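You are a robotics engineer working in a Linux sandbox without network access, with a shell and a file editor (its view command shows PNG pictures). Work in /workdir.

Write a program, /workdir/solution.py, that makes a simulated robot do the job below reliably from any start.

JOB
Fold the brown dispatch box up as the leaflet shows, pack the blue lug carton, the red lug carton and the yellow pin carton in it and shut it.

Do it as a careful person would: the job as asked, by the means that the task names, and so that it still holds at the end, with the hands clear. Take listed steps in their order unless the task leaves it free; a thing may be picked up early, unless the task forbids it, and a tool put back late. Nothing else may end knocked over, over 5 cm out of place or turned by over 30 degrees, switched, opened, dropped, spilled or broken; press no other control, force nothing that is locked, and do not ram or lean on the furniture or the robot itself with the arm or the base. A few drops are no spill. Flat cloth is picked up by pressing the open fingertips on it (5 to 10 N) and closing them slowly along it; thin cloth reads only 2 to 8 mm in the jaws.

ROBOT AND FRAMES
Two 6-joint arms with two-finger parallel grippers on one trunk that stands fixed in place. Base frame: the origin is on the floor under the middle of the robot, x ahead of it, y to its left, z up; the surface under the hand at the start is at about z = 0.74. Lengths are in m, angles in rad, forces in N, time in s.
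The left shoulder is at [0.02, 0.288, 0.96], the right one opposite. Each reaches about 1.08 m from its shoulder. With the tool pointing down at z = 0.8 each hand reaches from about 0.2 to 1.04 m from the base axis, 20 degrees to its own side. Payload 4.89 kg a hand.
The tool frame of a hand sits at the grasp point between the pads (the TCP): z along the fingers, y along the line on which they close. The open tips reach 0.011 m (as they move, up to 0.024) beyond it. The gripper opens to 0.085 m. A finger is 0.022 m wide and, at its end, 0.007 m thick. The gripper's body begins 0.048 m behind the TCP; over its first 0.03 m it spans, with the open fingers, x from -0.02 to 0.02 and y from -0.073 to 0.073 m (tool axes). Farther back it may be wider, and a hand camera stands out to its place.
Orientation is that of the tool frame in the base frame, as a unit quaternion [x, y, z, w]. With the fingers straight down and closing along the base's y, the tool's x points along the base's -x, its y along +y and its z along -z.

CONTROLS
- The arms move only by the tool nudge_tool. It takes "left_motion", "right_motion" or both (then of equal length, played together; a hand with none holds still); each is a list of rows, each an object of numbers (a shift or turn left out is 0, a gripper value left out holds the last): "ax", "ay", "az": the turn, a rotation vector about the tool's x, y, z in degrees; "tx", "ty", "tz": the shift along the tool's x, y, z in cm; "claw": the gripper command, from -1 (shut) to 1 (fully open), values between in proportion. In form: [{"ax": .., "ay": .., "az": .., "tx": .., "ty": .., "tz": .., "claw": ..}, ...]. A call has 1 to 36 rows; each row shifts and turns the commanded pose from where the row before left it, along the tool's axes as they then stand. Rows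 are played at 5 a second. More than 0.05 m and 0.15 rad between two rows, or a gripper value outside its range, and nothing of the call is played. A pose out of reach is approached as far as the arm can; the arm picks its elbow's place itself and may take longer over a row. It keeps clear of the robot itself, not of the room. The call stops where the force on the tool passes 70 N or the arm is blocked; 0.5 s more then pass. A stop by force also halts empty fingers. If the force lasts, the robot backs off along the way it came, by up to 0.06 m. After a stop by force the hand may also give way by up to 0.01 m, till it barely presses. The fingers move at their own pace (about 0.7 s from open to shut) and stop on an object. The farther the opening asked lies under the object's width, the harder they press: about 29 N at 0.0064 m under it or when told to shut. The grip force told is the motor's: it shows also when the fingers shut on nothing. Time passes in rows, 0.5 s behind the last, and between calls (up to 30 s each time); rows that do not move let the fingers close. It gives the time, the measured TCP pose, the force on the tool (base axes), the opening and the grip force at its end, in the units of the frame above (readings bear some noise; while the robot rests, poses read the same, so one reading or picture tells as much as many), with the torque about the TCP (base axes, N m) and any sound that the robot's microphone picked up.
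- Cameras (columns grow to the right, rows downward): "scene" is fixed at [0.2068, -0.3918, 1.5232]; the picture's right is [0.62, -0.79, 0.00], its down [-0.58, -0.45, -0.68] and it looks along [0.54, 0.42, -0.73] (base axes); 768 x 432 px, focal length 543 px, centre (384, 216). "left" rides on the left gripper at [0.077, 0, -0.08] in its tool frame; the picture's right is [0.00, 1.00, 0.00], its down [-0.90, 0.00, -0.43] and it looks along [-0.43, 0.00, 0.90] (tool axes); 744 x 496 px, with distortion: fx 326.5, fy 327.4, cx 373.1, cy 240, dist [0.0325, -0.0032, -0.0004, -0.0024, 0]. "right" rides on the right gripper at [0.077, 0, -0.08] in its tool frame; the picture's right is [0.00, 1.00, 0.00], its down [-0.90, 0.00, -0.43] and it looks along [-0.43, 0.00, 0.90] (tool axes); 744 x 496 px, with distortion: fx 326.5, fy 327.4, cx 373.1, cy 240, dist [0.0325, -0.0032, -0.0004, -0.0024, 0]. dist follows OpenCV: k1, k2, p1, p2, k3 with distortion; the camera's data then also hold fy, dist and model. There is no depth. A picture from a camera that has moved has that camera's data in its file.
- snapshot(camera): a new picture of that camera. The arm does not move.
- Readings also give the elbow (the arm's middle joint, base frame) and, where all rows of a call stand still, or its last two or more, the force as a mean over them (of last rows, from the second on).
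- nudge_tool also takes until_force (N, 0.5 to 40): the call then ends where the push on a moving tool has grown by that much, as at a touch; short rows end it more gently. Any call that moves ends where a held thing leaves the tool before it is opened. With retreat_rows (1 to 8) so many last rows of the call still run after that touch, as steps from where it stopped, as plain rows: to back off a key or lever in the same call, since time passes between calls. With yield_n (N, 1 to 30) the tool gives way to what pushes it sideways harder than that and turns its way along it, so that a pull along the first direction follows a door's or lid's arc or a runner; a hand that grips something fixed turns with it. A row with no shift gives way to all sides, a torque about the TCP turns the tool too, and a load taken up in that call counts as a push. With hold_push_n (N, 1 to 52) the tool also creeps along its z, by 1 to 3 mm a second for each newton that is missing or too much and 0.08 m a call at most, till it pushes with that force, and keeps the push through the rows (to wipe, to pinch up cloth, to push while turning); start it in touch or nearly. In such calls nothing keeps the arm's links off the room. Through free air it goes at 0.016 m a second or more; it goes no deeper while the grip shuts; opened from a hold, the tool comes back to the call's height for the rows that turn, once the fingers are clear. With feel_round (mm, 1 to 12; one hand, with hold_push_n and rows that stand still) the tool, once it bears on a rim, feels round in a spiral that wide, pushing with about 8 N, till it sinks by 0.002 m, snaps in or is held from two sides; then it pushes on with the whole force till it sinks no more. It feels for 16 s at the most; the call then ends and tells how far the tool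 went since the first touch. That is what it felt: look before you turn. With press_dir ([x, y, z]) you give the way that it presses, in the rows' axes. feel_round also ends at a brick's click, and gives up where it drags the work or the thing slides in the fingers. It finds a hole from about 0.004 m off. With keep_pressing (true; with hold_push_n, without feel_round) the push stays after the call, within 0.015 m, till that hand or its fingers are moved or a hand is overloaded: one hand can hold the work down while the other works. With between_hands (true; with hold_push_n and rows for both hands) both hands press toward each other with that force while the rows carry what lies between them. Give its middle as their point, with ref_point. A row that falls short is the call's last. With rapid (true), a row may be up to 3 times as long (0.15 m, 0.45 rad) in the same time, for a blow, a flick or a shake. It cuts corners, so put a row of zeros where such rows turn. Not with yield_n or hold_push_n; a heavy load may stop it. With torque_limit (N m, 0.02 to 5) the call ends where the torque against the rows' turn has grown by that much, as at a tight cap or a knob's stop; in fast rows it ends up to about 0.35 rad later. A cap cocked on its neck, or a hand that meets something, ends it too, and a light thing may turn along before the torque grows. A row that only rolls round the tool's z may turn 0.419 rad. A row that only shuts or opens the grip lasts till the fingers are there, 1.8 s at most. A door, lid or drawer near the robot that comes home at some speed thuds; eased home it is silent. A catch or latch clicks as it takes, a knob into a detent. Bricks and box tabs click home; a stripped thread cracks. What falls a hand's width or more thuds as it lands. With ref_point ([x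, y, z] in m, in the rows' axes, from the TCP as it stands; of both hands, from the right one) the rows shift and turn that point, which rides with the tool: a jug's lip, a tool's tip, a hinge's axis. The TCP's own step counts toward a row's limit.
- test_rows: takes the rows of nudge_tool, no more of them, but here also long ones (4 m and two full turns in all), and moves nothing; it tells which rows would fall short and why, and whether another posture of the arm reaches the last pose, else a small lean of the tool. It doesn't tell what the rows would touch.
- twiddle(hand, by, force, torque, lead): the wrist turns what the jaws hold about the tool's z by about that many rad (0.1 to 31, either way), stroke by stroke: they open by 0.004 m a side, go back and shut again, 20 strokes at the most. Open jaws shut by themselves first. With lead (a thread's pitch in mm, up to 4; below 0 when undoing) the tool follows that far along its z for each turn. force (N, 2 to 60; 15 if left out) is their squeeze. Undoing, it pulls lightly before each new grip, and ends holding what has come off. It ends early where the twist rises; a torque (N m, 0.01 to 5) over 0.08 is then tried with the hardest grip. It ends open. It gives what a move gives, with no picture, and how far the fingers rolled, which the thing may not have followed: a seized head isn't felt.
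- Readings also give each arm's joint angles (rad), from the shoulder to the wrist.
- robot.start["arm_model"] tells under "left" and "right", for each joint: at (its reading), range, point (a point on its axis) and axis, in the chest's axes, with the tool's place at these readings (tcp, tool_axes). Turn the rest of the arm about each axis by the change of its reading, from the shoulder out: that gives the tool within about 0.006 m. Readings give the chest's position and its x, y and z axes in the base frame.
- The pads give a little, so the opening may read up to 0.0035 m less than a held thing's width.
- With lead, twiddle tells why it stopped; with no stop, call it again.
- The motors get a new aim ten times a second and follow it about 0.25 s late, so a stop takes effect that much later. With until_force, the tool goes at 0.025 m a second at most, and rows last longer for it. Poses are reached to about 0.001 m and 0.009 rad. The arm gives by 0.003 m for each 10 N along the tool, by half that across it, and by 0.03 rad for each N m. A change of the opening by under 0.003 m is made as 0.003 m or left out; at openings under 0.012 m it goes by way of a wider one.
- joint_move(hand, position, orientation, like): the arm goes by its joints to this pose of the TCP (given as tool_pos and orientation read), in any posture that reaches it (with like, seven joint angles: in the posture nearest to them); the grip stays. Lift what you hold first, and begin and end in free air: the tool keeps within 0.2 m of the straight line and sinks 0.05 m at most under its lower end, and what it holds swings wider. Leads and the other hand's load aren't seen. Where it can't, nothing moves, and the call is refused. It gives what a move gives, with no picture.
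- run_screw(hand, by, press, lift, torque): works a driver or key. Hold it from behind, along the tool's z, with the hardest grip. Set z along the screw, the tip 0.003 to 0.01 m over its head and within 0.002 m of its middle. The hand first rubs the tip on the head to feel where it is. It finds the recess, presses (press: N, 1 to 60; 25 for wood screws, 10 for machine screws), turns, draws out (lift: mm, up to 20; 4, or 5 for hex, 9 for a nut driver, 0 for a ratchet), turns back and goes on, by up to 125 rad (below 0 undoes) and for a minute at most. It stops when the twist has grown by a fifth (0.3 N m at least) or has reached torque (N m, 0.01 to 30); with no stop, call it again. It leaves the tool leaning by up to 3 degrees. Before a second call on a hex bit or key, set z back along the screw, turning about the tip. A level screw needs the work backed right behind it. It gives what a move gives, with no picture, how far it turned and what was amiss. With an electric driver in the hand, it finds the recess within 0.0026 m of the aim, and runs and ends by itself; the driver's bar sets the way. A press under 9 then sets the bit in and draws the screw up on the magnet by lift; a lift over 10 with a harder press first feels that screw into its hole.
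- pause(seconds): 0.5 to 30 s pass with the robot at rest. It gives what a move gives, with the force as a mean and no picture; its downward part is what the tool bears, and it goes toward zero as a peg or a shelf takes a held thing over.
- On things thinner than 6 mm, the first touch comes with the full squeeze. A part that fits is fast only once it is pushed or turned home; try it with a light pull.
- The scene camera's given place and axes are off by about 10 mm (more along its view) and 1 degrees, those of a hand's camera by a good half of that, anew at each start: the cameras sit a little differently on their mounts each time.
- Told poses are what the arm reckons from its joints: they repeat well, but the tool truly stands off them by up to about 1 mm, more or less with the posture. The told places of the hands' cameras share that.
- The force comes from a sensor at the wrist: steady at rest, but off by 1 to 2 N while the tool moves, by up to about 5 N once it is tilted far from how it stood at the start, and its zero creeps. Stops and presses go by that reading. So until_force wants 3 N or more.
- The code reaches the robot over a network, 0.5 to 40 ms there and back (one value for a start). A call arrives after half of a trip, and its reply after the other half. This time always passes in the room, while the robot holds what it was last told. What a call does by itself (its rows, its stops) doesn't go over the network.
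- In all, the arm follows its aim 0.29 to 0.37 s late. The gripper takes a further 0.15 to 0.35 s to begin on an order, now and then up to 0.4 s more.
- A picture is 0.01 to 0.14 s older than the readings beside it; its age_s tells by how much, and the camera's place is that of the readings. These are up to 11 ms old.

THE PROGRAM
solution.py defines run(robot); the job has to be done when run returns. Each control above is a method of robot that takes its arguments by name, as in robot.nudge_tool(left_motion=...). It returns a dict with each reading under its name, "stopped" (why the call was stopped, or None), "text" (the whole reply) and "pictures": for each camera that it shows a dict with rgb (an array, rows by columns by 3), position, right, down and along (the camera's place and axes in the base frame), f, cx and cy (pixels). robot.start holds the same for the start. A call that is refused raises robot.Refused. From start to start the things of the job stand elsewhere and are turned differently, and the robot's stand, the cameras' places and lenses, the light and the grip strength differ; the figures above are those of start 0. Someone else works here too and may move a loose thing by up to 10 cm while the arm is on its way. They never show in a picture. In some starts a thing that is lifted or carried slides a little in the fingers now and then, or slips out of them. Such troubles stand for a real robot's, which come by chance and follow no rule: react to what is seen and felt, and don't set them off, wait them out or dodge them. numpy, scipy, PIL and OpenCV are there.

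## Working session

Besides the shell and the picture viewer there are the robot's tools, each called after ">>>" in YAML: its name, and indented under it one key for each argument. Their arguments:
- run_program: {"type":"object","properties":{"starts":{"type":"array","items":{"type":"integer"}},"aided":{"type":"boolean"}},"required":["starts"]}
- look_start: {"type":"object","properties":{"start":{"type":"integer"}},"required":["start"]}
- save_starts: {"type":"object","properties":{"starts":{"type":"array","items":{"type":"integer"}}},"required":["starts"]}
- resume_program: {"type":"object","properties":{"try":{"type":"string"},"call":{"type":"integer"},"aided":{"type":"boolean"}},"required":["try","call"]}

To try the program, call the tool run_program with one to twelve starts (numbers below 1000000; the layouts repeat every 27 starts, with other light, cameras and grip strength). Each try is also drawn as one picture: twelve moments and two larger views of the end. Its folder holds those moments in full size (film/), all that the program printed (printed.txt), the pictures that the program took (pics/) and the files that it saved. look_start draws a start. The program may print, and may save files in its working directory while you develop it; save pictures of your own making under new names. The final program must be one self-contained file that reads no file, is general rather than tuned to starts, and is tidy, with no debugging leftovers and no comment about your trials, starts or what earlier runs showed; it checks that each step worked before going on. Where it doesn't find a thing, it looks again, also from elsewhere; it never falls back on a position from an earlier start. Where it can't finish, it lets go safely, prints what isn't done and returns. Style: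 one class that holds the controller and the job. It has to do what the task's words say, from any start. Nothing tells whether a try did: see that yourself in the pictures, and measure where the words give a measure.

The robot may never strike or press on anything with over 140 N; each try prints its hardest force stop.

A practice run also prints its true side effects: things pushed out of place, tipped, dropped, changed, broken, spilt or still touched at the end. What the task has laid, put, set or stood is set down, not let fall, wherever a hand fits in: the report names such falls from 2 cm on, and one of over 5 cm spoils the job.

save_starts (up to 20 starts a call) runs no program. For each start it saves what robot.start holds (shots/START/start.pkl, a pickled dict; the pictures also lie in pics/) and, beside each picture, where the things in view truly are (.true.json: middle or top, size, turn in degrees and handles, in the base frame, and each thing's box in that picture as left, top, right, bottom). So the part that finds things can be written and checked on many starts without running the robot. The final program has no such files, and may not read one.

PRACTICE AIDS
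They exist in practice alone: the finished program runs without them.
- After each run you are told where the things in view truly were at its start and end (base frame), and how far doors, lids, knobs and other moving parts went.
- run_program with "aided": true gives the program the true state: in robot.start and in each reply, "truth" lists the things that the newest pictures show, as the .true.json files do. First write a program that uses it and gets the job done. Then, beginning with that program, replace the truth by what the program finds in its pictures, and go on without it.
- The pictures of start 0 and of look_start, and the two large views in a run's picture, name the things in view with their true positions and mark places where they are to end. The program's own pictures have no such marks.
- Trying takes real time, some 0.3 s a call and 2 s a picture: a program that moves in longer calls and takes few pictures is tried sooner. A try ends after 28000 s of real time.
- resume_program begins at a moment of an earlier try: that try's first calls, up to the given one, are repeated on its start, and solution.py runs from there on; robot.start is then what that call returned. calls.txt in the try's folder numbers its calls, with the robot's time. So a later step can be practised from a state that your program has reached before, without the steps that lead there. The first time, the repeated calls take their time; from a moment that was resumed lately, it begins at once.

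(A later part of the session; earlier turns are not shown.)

```bash
cd /workdir && cat src/b_motion.py
```

```text
    # ---------------------------------------------------------------- moving

    def measured(self, hand):
        axes = Rotation.from_quat(self.reading[hand + "_orientation"]).as_matrix()
        tip = np.multiply(self.reading[hand + "_tool_pos"], 1000) + TIP * axes[:, 2] - [0, 0, self.table[hand]]
        slant = np.hypot(*axes[:2, 2])
        lean = -axes[:2, 2] / max(slant, 1e-9) * np.degrees(np.arctan2(slant, -axes[2, 2]))
        x = tool_axes([*tip, *lean, 0]).T @ axes[:, 0]
        middle = -60 * HANDS[hand]
        spin = (np.degrees(np.arctan2(-x[1], x[0])) - middle + 180) % 360 - 180 + middle
        return np.array([*tip, *lean, spin])

    def force(self, hand):
        return np.array(self.reading[hand + "_force"])

    def opening(self, hand):
        return self.reading[hand + "_opening"] * 1000

    def at(self, pose):
        """A pose of the box frame in the robot's frame."""
        return np.array([*placed(pose[:3], self.box), *turn(self.box[2]) @ pose[3:5], pose[5] + self.box[2]])

    def fingertips(self, hand):
        """Where a hand's fingertips are in the box frame."""
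        x, y, z = self.measured(hand)[:3]
        return np.array([*turn(-self.box[2]) @ ([x, y] - self.box[:2]), z])

    def move(self, hand, *poses, step=30, jaws=None, rest=0, guard=None):
        """Takes a hand through poses, by `step` mm a row. Tells whether it got there unstopped."""
        rows, last = [], self.aim[hand]
        for pose in np.array(poses, float):
            swing = np.hypot(*(pose - last)[3:5]) + abs(pose[5] - last[5])
            count = int(np.ceil(max(1, np.linalg.norm((pose - last)[:3]) / step, swing / 8)))
            for goal in np.linspace(last, pose, count + 1)[1:]:
                before, after = tool_axes(last), tool_axes(goal)
                shift = before.T @ (goal[:3] - last[:3] - TIP * (after - before)[:, 2]) / 10
                swivel = np.degrees(Rotation.from_matrix(before.T @ after).as_rotvec())
                rows.append(dict(zip(("tx", "ty", "tz", "ax", "ay", "az"), map(float, (*shift, *swivel)))))
                last = goal
        rows += [{"tx": 0.0} for _ in range(rest)]
        if jaws is not None:
            rows[0]["claw"] = jaws / 42.5 - 1
        limit = {"until_force": guard} if guard else {}
        for first in range(0, len(rows), 36):
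            self.reading = self.robot.nudge_tool(**{hand + "_motion": rows[first:first + 36]}, **limit)
            if self.reading["stopped"] or "out of reach" in self.reading["text"]:
                self.recover(hand)
                return False
        self.aim[hand] = last
        return True

    def recover(self, hand):
        """A stop takes both hands' aims back to where they are, so a holding hand presses anew."""
        self.aim[hand] = self.measured(hand)
        other = OTHER[hand]
        if self.reading["stopped"]:
            self.aim[other] = self.measured(other)
            if other in self.pressing and hand not in self.pressing:
                self.move(other, self.pressing[other], step=6)

    def trace(self, hand, *poses, **options):
        """Like move, with poses of the box frame."""
        return self.move(hand, *map(self.at, poses), **options)

    def jaws(self, hand, width):
        self.move(hand, jaws=width, rest=3)
        return self.opening(hand)

    def wait(self, seconds):
        self.reading = self.robot.pause(seconds=seconds)

    def travel(self, hand, *poses, jaws=None):
        """Moves through free air, and takes the aim up afresh from where the hand arrives."""
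        if not self.move(hand, *poses, jaws=jaws, rest=2):
            raise Unfinished(f"the {hand} hand cannot get to its place")
        self.aim[hand] = self.measured(hand)

    def rise(self, hand, height):
        self.pressing.pop(hand, None)
        if self.aim[hand][2] < height - 5:
            self.move(hand, raised(self.aim[hand], height - self.aim[hand][2]), step=20)

    def descend(self, hand, pose, jaws, height=100):
        """Comes down on a pose of the box frame from above; goes back up if something is in the way."""
        self.travel(hand, self.at(raised(pose, height - pose[2])), jaws=jaws)
        if self.trace(hand, pose, guard=8):
            return True
        self.rise(hand, height)
        return False

    def hold_down(self, hand, pose, newtons, height=100):
        """Presses the shut fingers straight down on the card that they touch at this pose."""
        if not self.descend(hand, raised(pose, 4), 0, height):
            return False
        zero = self.force(hand)
        for _ in range(8):
            push = self.force(hand) - zero
            if push[2] > newtons - 2.5:
                break
            give = np.array([*push[:2], -min(15, newtons - push[2]), 0, 0, 0]) / STIFFNESS
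            self.move(hand, self.aim[hand] + give, step=4, rest=1)
        if push[2] < 0.7 * newtons or self.measured(hand)[2] < pose[2] - 8:
            self.rise(hand, height)
            return False
        self.pressing[hand] = self.aim[hand]
        return True

    def perch(self, hand):
        """Goes to where the hand's camera overlooks the box from the hand's own side."""
        g = HANDS[hand]
        self.rise(hand, 110)
        pose = self.at((20, 110 * g, 185, 0, 18 * g, -90 * g))
        if np.abs(pose - self.aim[hand]).max() > 10 or self.opening(hand) > 5:
            self.travel(hand, pose, jaws=0)
```

```bash
cd /workdir && cat src/c_vision.py
```

```text
    # ---------------------------------------------------------------- seeing

    def look(self, hand):
        return self.view(hand, self.robot.snapshot(camera=hand)["pictures"][hand])

    def view(self, hand, picture):
        """Straightens a picture and reckons its colours against the table's; dark pixels are unknown."""
        lens = np.array([[picture["f"], 0, picture["cx"]],
                         [0, picture.get("fy", picture["f"]), picture["cy"]], [0, 0, 1]])
        rgb = cv2.undistort(np.float32(picture["rgb"]), lens, np.array(picture.get("dist", np.zeros(5))))
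        rgb = cv2.GaussianBlur(rgb, (0, 0), 0.8)
        if hand not in self.grey:
            pixels = rgb[::4, ::4].reshape(-1, 3)
            plain = (np.ptp(pixels, axis=1) < 0.25 * pixels.mean(1)) & (pixels.mean(1) > 55)
            self.grey[hand] = np.median(pixels[plain], axis=0)
        rgb /= self.grey[hand]
        brightness = rgb.mean(2)
        shares = rgb / (3 * brightness[..., None] + 1e-6) - 1 / 3
        shares[(rgb.max(2) < 0.42) & ((np.abs(shares).max(2) < 0.15) | (brightness < 0.1))] = np.nan
        position = np.multiply(picture["position"], 1000) - [0, 0, self.table[hand]]
        axes = np.array([picture["right"], picture["down"], picture["along"]])
        return View(hand, position, axes, lens, shares, brightness)

    @staticmethod
    def tint(view, colour):
        """A picture that reads about 1 on the colour and 0 on the table."""
        tint = view.shares @ np.float32(TINTS[colour])
        if colour == "card":
            return np.where(np.abs(view.shares).max(2) > 0.19, np.nan, tint)
        return np.clip(tint, 0, 1)

    def camera(self, view, mount=None):
        mount = self.mount[view.hand] if mount is None else mount
        return view.position + mount[:3] @ view.axes, rotation(mount[3:]) @ view.axes

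    def project(self, view, points, mount=None):
        position, axes = self.camera(view, mount)
        rays = (points - position) @ axes.T @ view.lens.T
        return rays[..., :2] / np.maximum(rays[..., 2:], 1)

    def unproject(self, view, pixels, height):
        position, axes = self.camera(view)
        rays = np.column_stack([pixels, np.ones(len(pixels))]) @ np.linalg.inv(view.lens).T @ axes
        return (position + rays * (height - position[2]) / rays[:, 2:])[:, :2]

    @staticmethod
    def sample(image, pixels):
        return cv2.remap(np.float32(image), np.float32(pixels), None, cv2.INTER_LINEAR, borderValue=[np.nan] * 4)

    def overhead(self, view, image, xs, ys):
        """What a picture shows on a grid of the table's plane: rows go by x, columns by y."""
        grid = np.stack(np.broadcast_arrays(xs[:, None], ys[None, :], 0), axis=-1)
        return self.sample(image, self.project(view, grid))

    def box_solids(self, place, angles):
        """The corners of every panel of the box, folded to these angles."""
        frames = {None: (np.eye(3), np.zeros(3))}
        if self.on_lid:
            rock, pivot = rotation([0, angles["back wall"], 0]), np.array([74, 0, CARD / 2])
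            frames[None] = rock, pivot - rock @ pivot
        solids = []
        for name, panel in PANELS.items():
            axes, origin = frames[panel.parent]
            fold = rotation(np.multiply([panel.outward[1], -panel.outward[0], 0], angles[name]))
            crease = np.array([*panel.crease, CARD / 2])
            frames[name] = axes, origin = axes @ fold, origin + axes @ (crease - fold @ crease)
            solids.append(placed(slab(panel.outline, 0, CARD) @ axes.T + origin, place))
        return solids

    @staticmethod
    def silhouette(shape, outlines):
        mask = np.zeros(shape, np.uint8)
        for outline in outlines:
            cv2.fillConvexPoly(mask, cv2.convexHull(np.int32(np.round(outline * 16))), 1, shift=4)
        return mask

    def outline_marks(self, shape, outlines):
        """Points along the silhouette of convex solids, as weights on their corners, with the normals."""
        corners = np.vstack(outlines)
        marks, first = [], 0
        for outline in outlines:
            hull = cv2.convexHull(np.float32(outline), returnPoints=False)[:, 0] + first
            for a, b in zip(hull, np.roll(hull, -1)):
                length = np.linalg.norm(corners[b] - corners[a])
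                marks += [(a, b, along / length) for along in np.arange(3, min(length, 900) - 2, 4)]
            first += len(outline)
        a, b, share = np.reshape(marks, (-1, 3)).T
        weights = np.zeros((len(a), len(corners)))
        weights[np.arange(len(a)), a.astype(int)] = 1 - share
        weights[np.arange(len(a)), b.astype(int)] = share
        normals = (corners[b.astype(int)] - corners[a.astype(int)]) @ turn(90)
        normals /= np.linalg.norm(normals, axis=1, keepdims=True)
        beyond = (weights @ corners)[:, None] + normals[:, None] * np.array([[2], [4], [7]])
        clear = (self.sample(self.silhouette(shape, outlines), beyond) < 0.3).all(1)
        return weights[clear], normals[clear]

    def find_edges(self, tint, points, normals, reach):
        """How far along each normal the colour ends (NaN if not found), and whether the point is in sight."""
        offsets = np.arange(-reach - 2.5, reach + 3, 0.5)
        profiles = self.sample(tint, points[:, None] + normals[:, None] * offsets[:, None])
        in_sight = np.isfinite(profiles[:, np.abs(offsets) <= 3]).all(1)
        drops, offsets = np.nan_to_num(profiles[:, :-6] - profiles[:, 6:]), offsets[3:-3]
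        best = 2 + np.argmax((drops * (1 - 0.4 * np.abs(offsets) / reach))[:, 2:-2], axis=1)
        before, peak, after = (drops[np.arange(len(best)), best + k] for k in (-2, 0, 2))
        fine = np.clip(0.5 * (after - before) / np.maximum(2 * peak - before - after, 1e-3), -1, 1)
        return np.where(in_sight & (peak > 0.3), offsets[best] + fine, np.nan), in_sight

    def fit(self, tints, outlines, guess, spread):
        """Adjusts values till outlines(values), one list for each picture, lie where its tint ends.

        Returns the values and the share of the outline in sight that found its edge."""
        values, support = np.array(guess, float), 0
        for reach in (20, 12, 6, 4, 3):
            drawn = outlines(values)
            nudged = [outlines(values + 0.1 * unit) for unit in np.eye(len(values))]
            slopes, gaps, seen = [], [], 0
            for k, tint in enumerate(tints):
                corners = np.vstack(drawn[k])
                weights, normals = self.outline_marks(tint.shape, drawn[k])
                if len(weights):
                    gap, in_sight = self.find_edges(tint, weights @ corners, normals, reach)
                    slope = np.array([(weights @ (np.vstack(other[k]) - corners) * normals).sum(1) / 0.1
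                                      for other in nudged]).T
                    slopes.append(slope[np.isfinite(gap)])
                    gaps.append(gap[np.isfinite(gap)])
                    seen += in_sight.sum()
            if seen < 25:
                return values, 0
            slope, gap, change = np.vstack(slopes), np.concatenate(gaps), np.zeros(len(values))
            prior = 4 / np.square(spread)
            for _ in range(5):
                weight = 1 / (1 + ((gap - slope @ change) / (reach / 4)) ** 2)
                change = np.linalg.solve(slope.T * weight @ slope + np.diag(prior),
                                         slope.T * weight @ gap + prior * (guess - values))
            values += change
            support = np.sum(np.abs(gap - slope @ change) < 2) / seen
        return values, support

    def card_votes(self, view):
        """+1 where a picture shows card, -1 where it shows something else, 0 where it cannot tell."""
        return np.nan_to_num(np.sign(self.tint(view, "card") - 0.5))

    def search_box(self, views, yaws):
        """The place, to within a few mm, where the box's shape covers the most card."""
        cell, half = 5, 80
        xs, ys = np.arange(-50, 1450, cell), np.arange(-900, 900, cell)
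        maps = [np.nan_to_num(self.overhead(view, self.card_votes(view), xs, ys)) for view in views]
        best = (-np.inf, self.box)
        for yaw in yaws:
            solids, score = self.box_solids([*self.box[:2], yaw], self.angles), 0
            for view, votes in zip(views, maps):
                shadows = [self.unproject(view, self.project(view, solid), 0) if solid[:, 2].max() > CARD + 1
                           else solid[:, :2] for solid in solids]
                shape = self.silhouette((2 * half + 1,) * 2, [(s - self.box[:2])[:, ::-1] / cell + half for s in shadows])
                score = score + cv2.matchTemplate(votes, np.float32(shape), cv2.TM_CCORR)
            row, column = np.unravel_index(np.argmax(score), score.shape)
            if score[row, column] > best[0]:
                best = score[row, column], np.array([xs[row + half], ys[column + half], yaw], float)
        return best[1]

    def scan_angle(self, views, place, angles, panel):
        """The angle of one panel at which the box's silhouette agrees best with the pictures."""
        votes = [self.card_votes(view) for view in views]

        def agreement(angle):
            solids = self.box_solids(place, {**angles, panel: angle})
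            masks = (self.silhouette(vote.shape, [self.project(view, solid) for solid in solids])
                     for view, vote in zip(views, votes))
            return sum(vote[mask > 0].sum() for vote, mask in zip(votes, masks)) - 2 * abs(angle - angles[panel])

        return max(np.arange(-60 if panel.endswith("ear") else 0, 121, 6.0), key=agreement)

    def fit_box(self, views, place, panels):
        """Fits the box's place and the angles of some panels, starting from a place close by."""
        angles = dict(self.angles)
        for panel in panels:
            angles[panel] = self.scan_angle(views, place, angles, panel)
        loose = [name for name in PANELS if name in panels or angles[name] or name.endswith("ear")]

        def outlines(values):
            solids = self.box_solids(values[:3], {**angles, **dict(zip(loose, values[3:]))})
            return [[self.project(view, solid) for solid in solids] for view in views]

        values, support = self.fit([self.tint(view, "card") for view in views], outlines,
                                   [*place, *(angles[name] for name in loose)],
                                   [30, 30, 10] + [12 if name in panels else 3 for name in loose])
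        return support, values[:3], {name: angle for name, angle in zip(loose, values[3:]) if name in panels}

    def locate_box(self, views, *panels):
        """Updates the box's place and these panels' angles. Tells whether the pictures bear them out."""
        found = self.fit_box(views, self.box, panels)
        if found[0] < 0.75:
            place = self.search_box(views, self.box[2] + np.arange(-45, 46, 3))
            found = max(found, self.fit_box(views, place, panels), key=lambda result: result[0])
        if found[0] < 0.55:
            return False
        self.box = found[1]
        self.angles.update(found[2])
        return True

    def carton_tint(self, view, colour, size):
        """The tint of a carton, or only of its top, which is lit best, if that is the size asked."""
        tint = self.tint(view, colour) * (view.shares.argmax(2) != 1)
        if size is not TOP:
            return tint
        lit = np.where(tint > 0.6, view.brightness, 0)
        return (lit / np.maximum(cv2.dilate(lit, np.ones((41, 41))), 0.3)) ** 2

    @staticmethod
    def patches(tint):
        """The contours of the patches of a tint and of the holes in them."""
        mask = cv2.morphologyEx(np.uint8(tint > 0.5), cv2.MORPH_CLOSE, np.ones((5, 5), np.uint8))
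        contours = cv2.findContours(mask, cv2.RETR_LIST, cv2.CHAIN_APPROX_SIMPLE)[0]
        return [contour[:, 0] for contour in contours if cv2.contourArea(contour) > 100]

    def carton_guesses(self, view, tint, size):
        """Rough poses for the patches of a tint, or the labels in them, that are about this size."""
        for contour in self.patches(tint):
            enclosed = cv2.contourArea(contour, oriented=True) > 0
            patch = self.unproject(view, contour, CARTON[2] / 2 if size is CARTON else CARTON[2])
            middle, sides, yaw = cv2.minAreaRect(np.float32(patch))
            if enclosed == (size is LABEL) and 0.7 < min(sides) / size[1] < 2 and 0.5 < max(sides) / size[0] < 1.6:
                for spin in (yaw, yaw + 90):
                    yield lying(middle, CARD * self.over_base(middle), spin)

    def fit_carton(self, view, tint, size, guess, spread=(20, 20, 0.1, 0.1, 0.1, 20)):
        """Fits the outline of a carton, of its top or of its label. Returns the support and the pose."""
        def outlines(pose):
            return [[self.project(view, carton_corners(pose, size))]]

        return self.fit([-tint if size is LABEL else tint], outlines, guess, spread)[::-1]

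    def locate_carton(self, views, colour):
        """Updates the pose of a carton that lies flat. Tells whether it was seen."""
        for size in (LABEL, TOP, CARTON):
            tints = [self.carton_tint(view, colour, size) for view in views]
            support, pose = max((self.fit_carton(view, tint, size, guess) for view, tint in zip(views, tints)
                                 for guess in self.carton_guesses(view, tint, size)),
                                key=lambda result: result[0], default=(0, None))
            if support > (0.85 if size is TOP else 0.75):
                self.cartons[colour] = pose
                return True
        return False

    def locate_tumbled(self, views, colour, near):
        """Like locate_carton for one near a point that leans or stands on end, by its silhouettes."""
        tints = [self.carton_tint(view, colour, CARTON) for view in views]
        votes = [np.where(self.silhouette(tint.shape, self.patches(tint)), 1, -0.3 * np.isfinite(tint))[::2, ::2]
                 for tint in tints]

        def pose(values):
            x, y, z, pitch, spin = values
            return np.array([x, y, z, pitch * cos(spin), pitch * sin(spin), spin])

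        def covered(values):
            corners = carton_corners(pose(values))
            return np.concatenate([vote[self.silhouette(vote.shape, [self.project(view, corners) / 2]) > 0]
                                   for view, vote in zip(views, votes)])

        ranges = [(near[0] - 100, near[0] + 100), (near[1] - 100, near[1] + 100), (10, 65), (-95, 95), (-20, 200)]
        best = differential_evolution(lambda values: -covered(values).sum(), ranges, seed=0, maxiter=80, tol=0.002,
                                      polish=False)
        if -best.fun > max(500, 0.6 * len(covered(best.x))):
            self.cartons[colour] = pose(best.x)
        return colour in self.cartons

    def over_base(self, point):
        u, v = turn(-self.box[2]) @ (point[:2] - self.box[:2])
        return abs(u) < 74 and abs(v) < 96

    def table_map(self, views, xs, ys):
        """For each cell of a grid: how many pictures show bare table there, and how many show neither it nor card."""
        bare, other = 0, 0
        for view in views:
            plain = (np.abs(view.shares).max(2) < 0.03) & (np.abs(view.brightness - 1) < 0.45)
            known = np.isfinite(view.shares[..., 0]) & (self.card_votes(view) <= 0)
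            bare = bare + (self.overhead(view, plain, xs, ys) > 0.5)
            other = other + (self.overhead(view, known & ~plain, xs, ys) > 0.5)
        return bare, other

    def locate_edge(self, views):
        """Finds where the table begins, in front of the box."""
        xs, ys = np.arange(self.box[0] - 400, self.box[0], 1.0), self.box[1] + np.arange(-350, 350, 5.0)
        bare, other = (count.sum(1) for count in self.table_map(views, xs, ys))
        share = bare / np.maximum(bare + other, 20)
        jump = np.convolve(share, np.repeat([1, -1], 8), "valid") / 8
        if jump.max() > 0.5:
            self.edge = xs[np.argmax(jump) + 8]
        return jump.max() > 0.5
```

```bash
cd /workdir && cat src/d_find.py
```

```text
    # ---------------------------------------------------------------- finding things

    def calibrate(self, views):
        """Fits the flat blank's place together with how the two cameras sit on their mounts."""
        def outlines(values):
            solids = self.box_solids(values[:3], self.angles)
            mounts = dict(zip(HANDS, values[3:].reshape(2, 6)))
            return [[self.project(view, solid, mounts[view.hand]) for solid in solids] for view in views]

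        values, support = self.fit([self.tint(view, "card") for view in views], outlines, [*self.box, *np.zeros(12)],
                                   [50, 50, 20] + [6, 6, 6, 0.6, 0.6, 0.6] * 2)
        if support > 0.55:
            self.box, self.mount = values[:3], dict(zip(HANDS, values[3:].reshape(2, 6)))
        return support

    def look_from(self, hand, pose):
        """Takes a picture from a pose of the robot's frame, or from as near to it as the arm gets."""
        self.rise(hand, min(pose[2], 180))
        self.move(hand, pose, jaws=85, rest=2)
        return self.look(hand)

    def look_aside(self, hand, u=30, v=270):
        """Looks at the table on the hand's own side of the box."""
        g = HANDS[hand]
        return self.look_from(hand, [self.box[0] + u, self.box[1] + g * v, 260, -5, 0, -90 * g])

    def feel_table(self, hand):
        """Touches the blank's base to learn the table's height as this arm reckons it."""
        pose = (0, 40 * HANDS[hand], CARD + 15, 0, 0, -90 * HANDS[hand])
        if self.descend(hand, pose, 0) and not self.trace(hand, raised(pose, -28), step=2, guard=6):
            excess = self.measured(hand)[2] - CARD
            self.table[hand] += excess
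            self.aim[hand][2] -= excess

    def find_blank(self):
        views = [self.view(hand, self.robot.start["pictures"][hand]) for hand in HANDS]
        for x in (650, 780, 520, 650):
            self.box = self.search_box(views, np.arange(-60, 61, 3))
            if self.calibrate(views) > 0.55:
                for hand in HANDS:
                    self.look_aside(hand)
                views = []
                for hand, g in HANDS.items():
                    self.feel_table(hand)
                    for pose in ((-30, 60 * g, 120, 0, 0, -140 * g), (-60, 50 * g, 140, -15, 0, -40 * g),
                                 (30, 40 * g, 250, -10, 0, 10 * g), (20, 110 * g, 185, 0, 18 * g, -90 * g)):
                        views.append(self.look_from(hand, self.at(pose)))
                    views.append(self.look_aside(hand))
                self.box = self.search_box(views, self.box[2] + np.arange(-30, 31, 3))
                if self.calibrate(views) > 0.8 and self.locate_edge(views):
                    return
            views = [self.look_from(hand, [x, 200 * g, 330, 0, 0, -30 * g]) for hand, g in HANDS.items()]
        raise Unfinished("the flat blank and the table's edge cannot be made out")

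    def survey(self, *panels):
        """Finds the box and these panels' angles with both cameras; looks from elsewhere if need be."""
        for hand in HANDS:
            self.perch(hand)
        views = [self.look(hand) for hand in HANDS]
        for u, v in ((0, 170), (-100, 200), (80, 200)):
            if self.locate_box(views, *panels):
                return views
            views = [self.look_aside(hand, u, v) for hand in HANDS]
        if not self.locate_box(views, *panels):
            raise Unfinished("the box cannot be made out")
        return views

    def secure(self, hand, pose, newtons):
        """Holds the box down, and has the other hand's camera confirm that it lies as it was seen."""
        self.perch(OTHER[hand])
        before = self.box
        return (self.hold_down(hand, pose, newtons) and self.locate_box([self.look(OTHER[hand])])
                and np.abs(self.box - before).max() < 8)

    def scout(self, colour):
        """Looks for a carton all over the table."""
        for u, v in ((30, 270), (0, 150), (-60, 380), (170, 330)):
            if any(self.locate_carton([self.look_aside(hand, u, v)], colour) for hand in HANDS):
                return
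        raise Unfinished(f"the {colour} carton is nowhere to be seen")

    # ---------------------------------------------------------------- cartons

    @staticmethod
    def grip_on(hand, carton, offset=12):
        """The upright hand's pose on a carton's long faces, off its middle so as to clear its neighbours."""
        middle = -60 * HANDS[hand]
        spin = (carton[5] - middle + 90) % 180 - 90 + middle
        return np.array([*carton[:2] - turn(spin) @ [offset, 0], carton[2], 0, 0, spin])

    def gripping(self, hand):
        return self.reading[hand + "_grip_force"] > 3 and self.opening(hand) > 15

    def grip(self, hand, pose, jaws):
        """Comes down on a carton and grips it lightly. Tells whether it is held."""
        self.travel(hand, raised(pose, 50), jaws=jaws)
        if self.move(hand, pose, guard=6) and self.jaws(hand, CARTON[1] - 4) and self.gripping(hand):
            return True
        self.let_go(hand, jaws, 110)
        return False

    def pick(self, colour):
        """Grips a carton where a close look shows it, and returns the hand."""
        for _ in range(10):
            if colour not in self.cartons:
                self.scout(colour)
            expected = self.cartons.pop(colour)
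            hand = "left" if expected[1] > self.box[1] + 20 else "right"
            if abs(expected[1] - self.box[1]) < 200:
                self.look_aside(OTHER[hand])
            self.rise(hand, 110)
            self.travel(hand, self.grip_on(hand, lying(expected, 90, expected[5])), jaws=70)
            if not self.locate_carton([self.look(hand)], colour):
                self.lay_flat(hand, colour, expected)
                continue
            carton = self.cartons[colour]
            if np.hypot(*(carton - expected)[:2]) > 12 or abs(sin(carton[5] - expected[5])) > 0.2:
                continue
            if self.grip(hand, self.grip_on(hand, carton), 52 if self.over_base(carton) else 58):
                self.first_hold = self.hold_on(hand, colour)
                return hand
        raise Unfinished(f"the {colour} carton cannot be gripped")

    def lay_flat(self, hand, colour, near):
        """Looks round a point for a carton that has tumbled, and lays it flat on a free spot."""
        spins = HANDS[hand] * np.array([-160, -70, 20])
        views = [self.look_from(hand, [*near[:2] - turn(spin) @ [60, 0], 150, 0, 0, spin]) for spin in spins]
        if self.locate_tumbled(views, colour, near):
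            spot, carton = self.free_spot(colour), self.cartons[colour]
            pitch = np.hypot(*carton[3:5])
            pose = raised(self.grip_on(hand, carton, 0), 8 * (pitch > 50))
            self.travel(hand, raised(pose, 140 - pose[2]))
            if self.grip(hand, pose, 58):
                if self.lift(hand, 90):
                    self.move(hand, (*spot, self.aim[hand][2], *-carton[3:5] * 45 / max(pitch, 45), pose[5]))
                self.set_down(hand, colour)

    def hold_on(self, hand, colour):
        """Where the hand's camera sees the gripped carton: (nearer the camera, sunk, pitched), or None."""
        view, pose = self.look(hand), self.measured(hand)
        tint, axes = self.tint(view, colour), tool_axes(pose)
        guesses = (pose - [*ahead * axes[:, 0], 0, 0, 0] for ahead in (12, 0, 24))
        support, carton = max((self.fit_carton(view, tint, LABEL, guess, [20] * 6) for guess in guesses),
                              key=lambda result: result[0])
        if support > 0.75:
            nearer, _, sunk = (carton - pose)[:3] @ axes
            return np.array([nearer, sunk, (carton - pose)[3:5] @ axes[:2, 0]])

    def carry(self, hand, colour, *route):
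        """Takes the gripped carton through poses, making up for a slide. Tells whether it is still held."""
        holds = self.hold_on(hand, colour), self.first_hold
        nearer, sunk, pitched = np.zeros(3) if any(hold is None for hold in holds) else np.subtract(*holds)
        along = tool_axes(self.grip_on(hand, route[-1]))[:2, 0]
        slide = np.array([*nearer * along, -sunk, *pitched * along, 0])
        self.move(hand, *(self.grip_on(hand, carton) - slide for carton in route), rest=2)
        return self.gripping(hand)

    def lift(self, hand, floor):
        """Lifts the gripped carton till its bottom is at this height. Tells whether it is still held."""
        self.move(hand, raised(self.aim[hand], max(12, floor + CARTON[2] / 2 - self.aim[hand][2])), step=20)
        return self.gripping(hand)

    def set_down(self, hand, colour):
        """Lowers the gripped carton till it touches and lets go of it. Tells whether it was held till then."""
        if self.gripping(hand):
            self.move(hand, raised(self.aim[hand], -self.aim[hand][2]), step=4, guard=4)
        held = self.gripping(hand)
        self.cartons[colour] = lying(self.aim[hand], 0, self.aim[hand][5])
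        self.let_go(hand, CARTON[1] + 7, 110)
        return held

    def work_place(self):
        """Where the blank is folded: square to the table, its front overhanging, in reach of both arms."""
        return np.array([self.edge + OVERHANG_PLACE, np.clip(self.box[1], -40, 10), 0])

    def work_space(self):
        """Convex areas of the table that the blank and the hands pass over low down."""
        goal = self.work_place()
        swept = [placed(strip(-185, 300, 172, 172), self.box + share * (goal - self.box)) for share in (0, 0.5, 1)]
        return [np.vstack(swept), placed([(135, -90), (255, -90), (255, -350), (135, -350)], goal)]

    def in_the_way(self, colour):
        outline = np.float32(carton_corners(self.cartons[colour])[:, :2])
        return any(cv2.intersectConvexConvex(cv2.convexHull(np.float32(area)), cv2.convexHull(outline))[0] > 0
                   for area in self.work_space())

    def free_spot(self, colour):
        """The nearest bare place for a carton outside the work space."""
        place, cell = self.cartons[colour], 4
        hand = "left" if place[1] > self.box[1] else "right"
        xs, ys = np.arange(self.edge - 20, 950, cell), np.arange(-700, 700, cell)
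        views = [self.look_aside(hand), self.look_aside(hand, 30, 390)]

        def cells(*areas):
            return self.silhouette((len(xs), len(ys)), [(area - [xs[0], ys[0]])[:, ::-1] / cell for area in areas]) > 0

        others = [carton_corners(other)[:, :2] for name, other in self.cartons.items() if name != colour]
        free = (self.table_map(views, xs, ys)[0] > 0) | cells(carton_corners(place, CARTON + 33)[:, :2])
        free = cv2.medianBlur(np.uint8(free), 3) & ~cells(*self.work_space(), *others)
        rows, columns = np.nonzero(cv2.distanceTransform(np.pad(free, 1), cv2.DIST_L2, 5)[1:-1, 1:-1] * cell > 58)
        if not len(rows):
            raise Unfinished(f"there is no room to put the {colour} carton aside")
        nearest = np.argmin(np.hypot(xs[rows] - place[0], ys[columns] - place[1]))
        return xs[rows[nearest]], ys[columns[nearest]]

    def clear_work_space(self):
        """Puts aside each carton that lies where the blank is going to be folded."""
        for _ in range(9):
            views = [self.look_aside(hand) for hand in HANDS]
            for colour in SLOTS:
                if not self.locate_carton(views, colour):
                    self.scout(colour)
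            blocking = [colour for colour in SLOTS if self.in_the_way(colour)]
            if not blocking:
                return
            colour = max(blocking, key=lambda name: abs(self.cartons[name][1] - self.box[1]))
            spot = self.free_spot(colour)
            hand = self.pick(colour)
            if self.lift(hand, 32):
                self.carry(hand, colour, lying(spot, 32, self.aim[hand][5]))
            self.set_down(hand, colour)
        raise Unfinished("the cartons cannot be put out of the way")

    def slot(self, colour, floor, v=None):
        """A carton's pose over its place in the box, or as far to the side of it as v says."""
        return self.at(lying(SLOTS[colour] if v is None else (SLOTS[colour][0], v), floor, 90))

    def packed(self, views, colour):
        """Whether a carton lies flat in the box, clear of where the wings and the flap come in."""
        if not self.locate_carton(views, colour):
            return False
        corners = carton_corners(self.cartons[colour])
        inside = np.abs((corners[:, :2] - self.box[:2]) @ turn(self.box[2]) - [5, 0]) < [57, 86]
        return (inside.all() and corners[:, 2].max() < CARD + CARTON[2] + 7
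                and np.hypot(*(self.cartons[colour] - self.slot(colour, CARD))[:2]) < 8)

    def put_in(self, hand, colour):
        """Brings a carton over a side wall to its place. Tells whether it was set down, not dropped."""
        gate = 165 * HANDS[hand]
        if self.over_base(self.aim[hand]):
            held = self.lift(hand, 55)
        else:
            held = (self.lift(hand, 32) and self.carry(hand, colour, self.slot(colour, 32, gate))
                    and self.locate_box([self.look(OTHER[hand])])
                    and self.carry(hand, colour, self.slot(colour, 55, gate), self.slot(colour, 55)))
        if held:
            self.carry(hand, colour, self.slot(colour, 53))
        return self.set_down(hand, colour)

    def pack(self):
        """Lays the cartons in the box in turn; one that has slipped, or lies amiss, is taken up again."""
        laid = set()
        for _ in range(12):
            colour = next(colour for colour in SLOTS if colour not in laid)
            self.survey("back wall")
            hand = self.pick(colour)
            if self.put_in(hand, colour):
                laid.add(colour)
            views = [self.look_from(hand, self.at((0, 40 * HANDS[hand], 125, 0, 0, -90 * HANDS[hand])))]
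            self.locate_box(views)
            laid &= {colour for colour in SLOTS if self.packed(views, colour)}
            if len(laid) == len(SLOTS):
                return
        raise Unfinished(f"the {colour} carton does not come to lie in the box")
```

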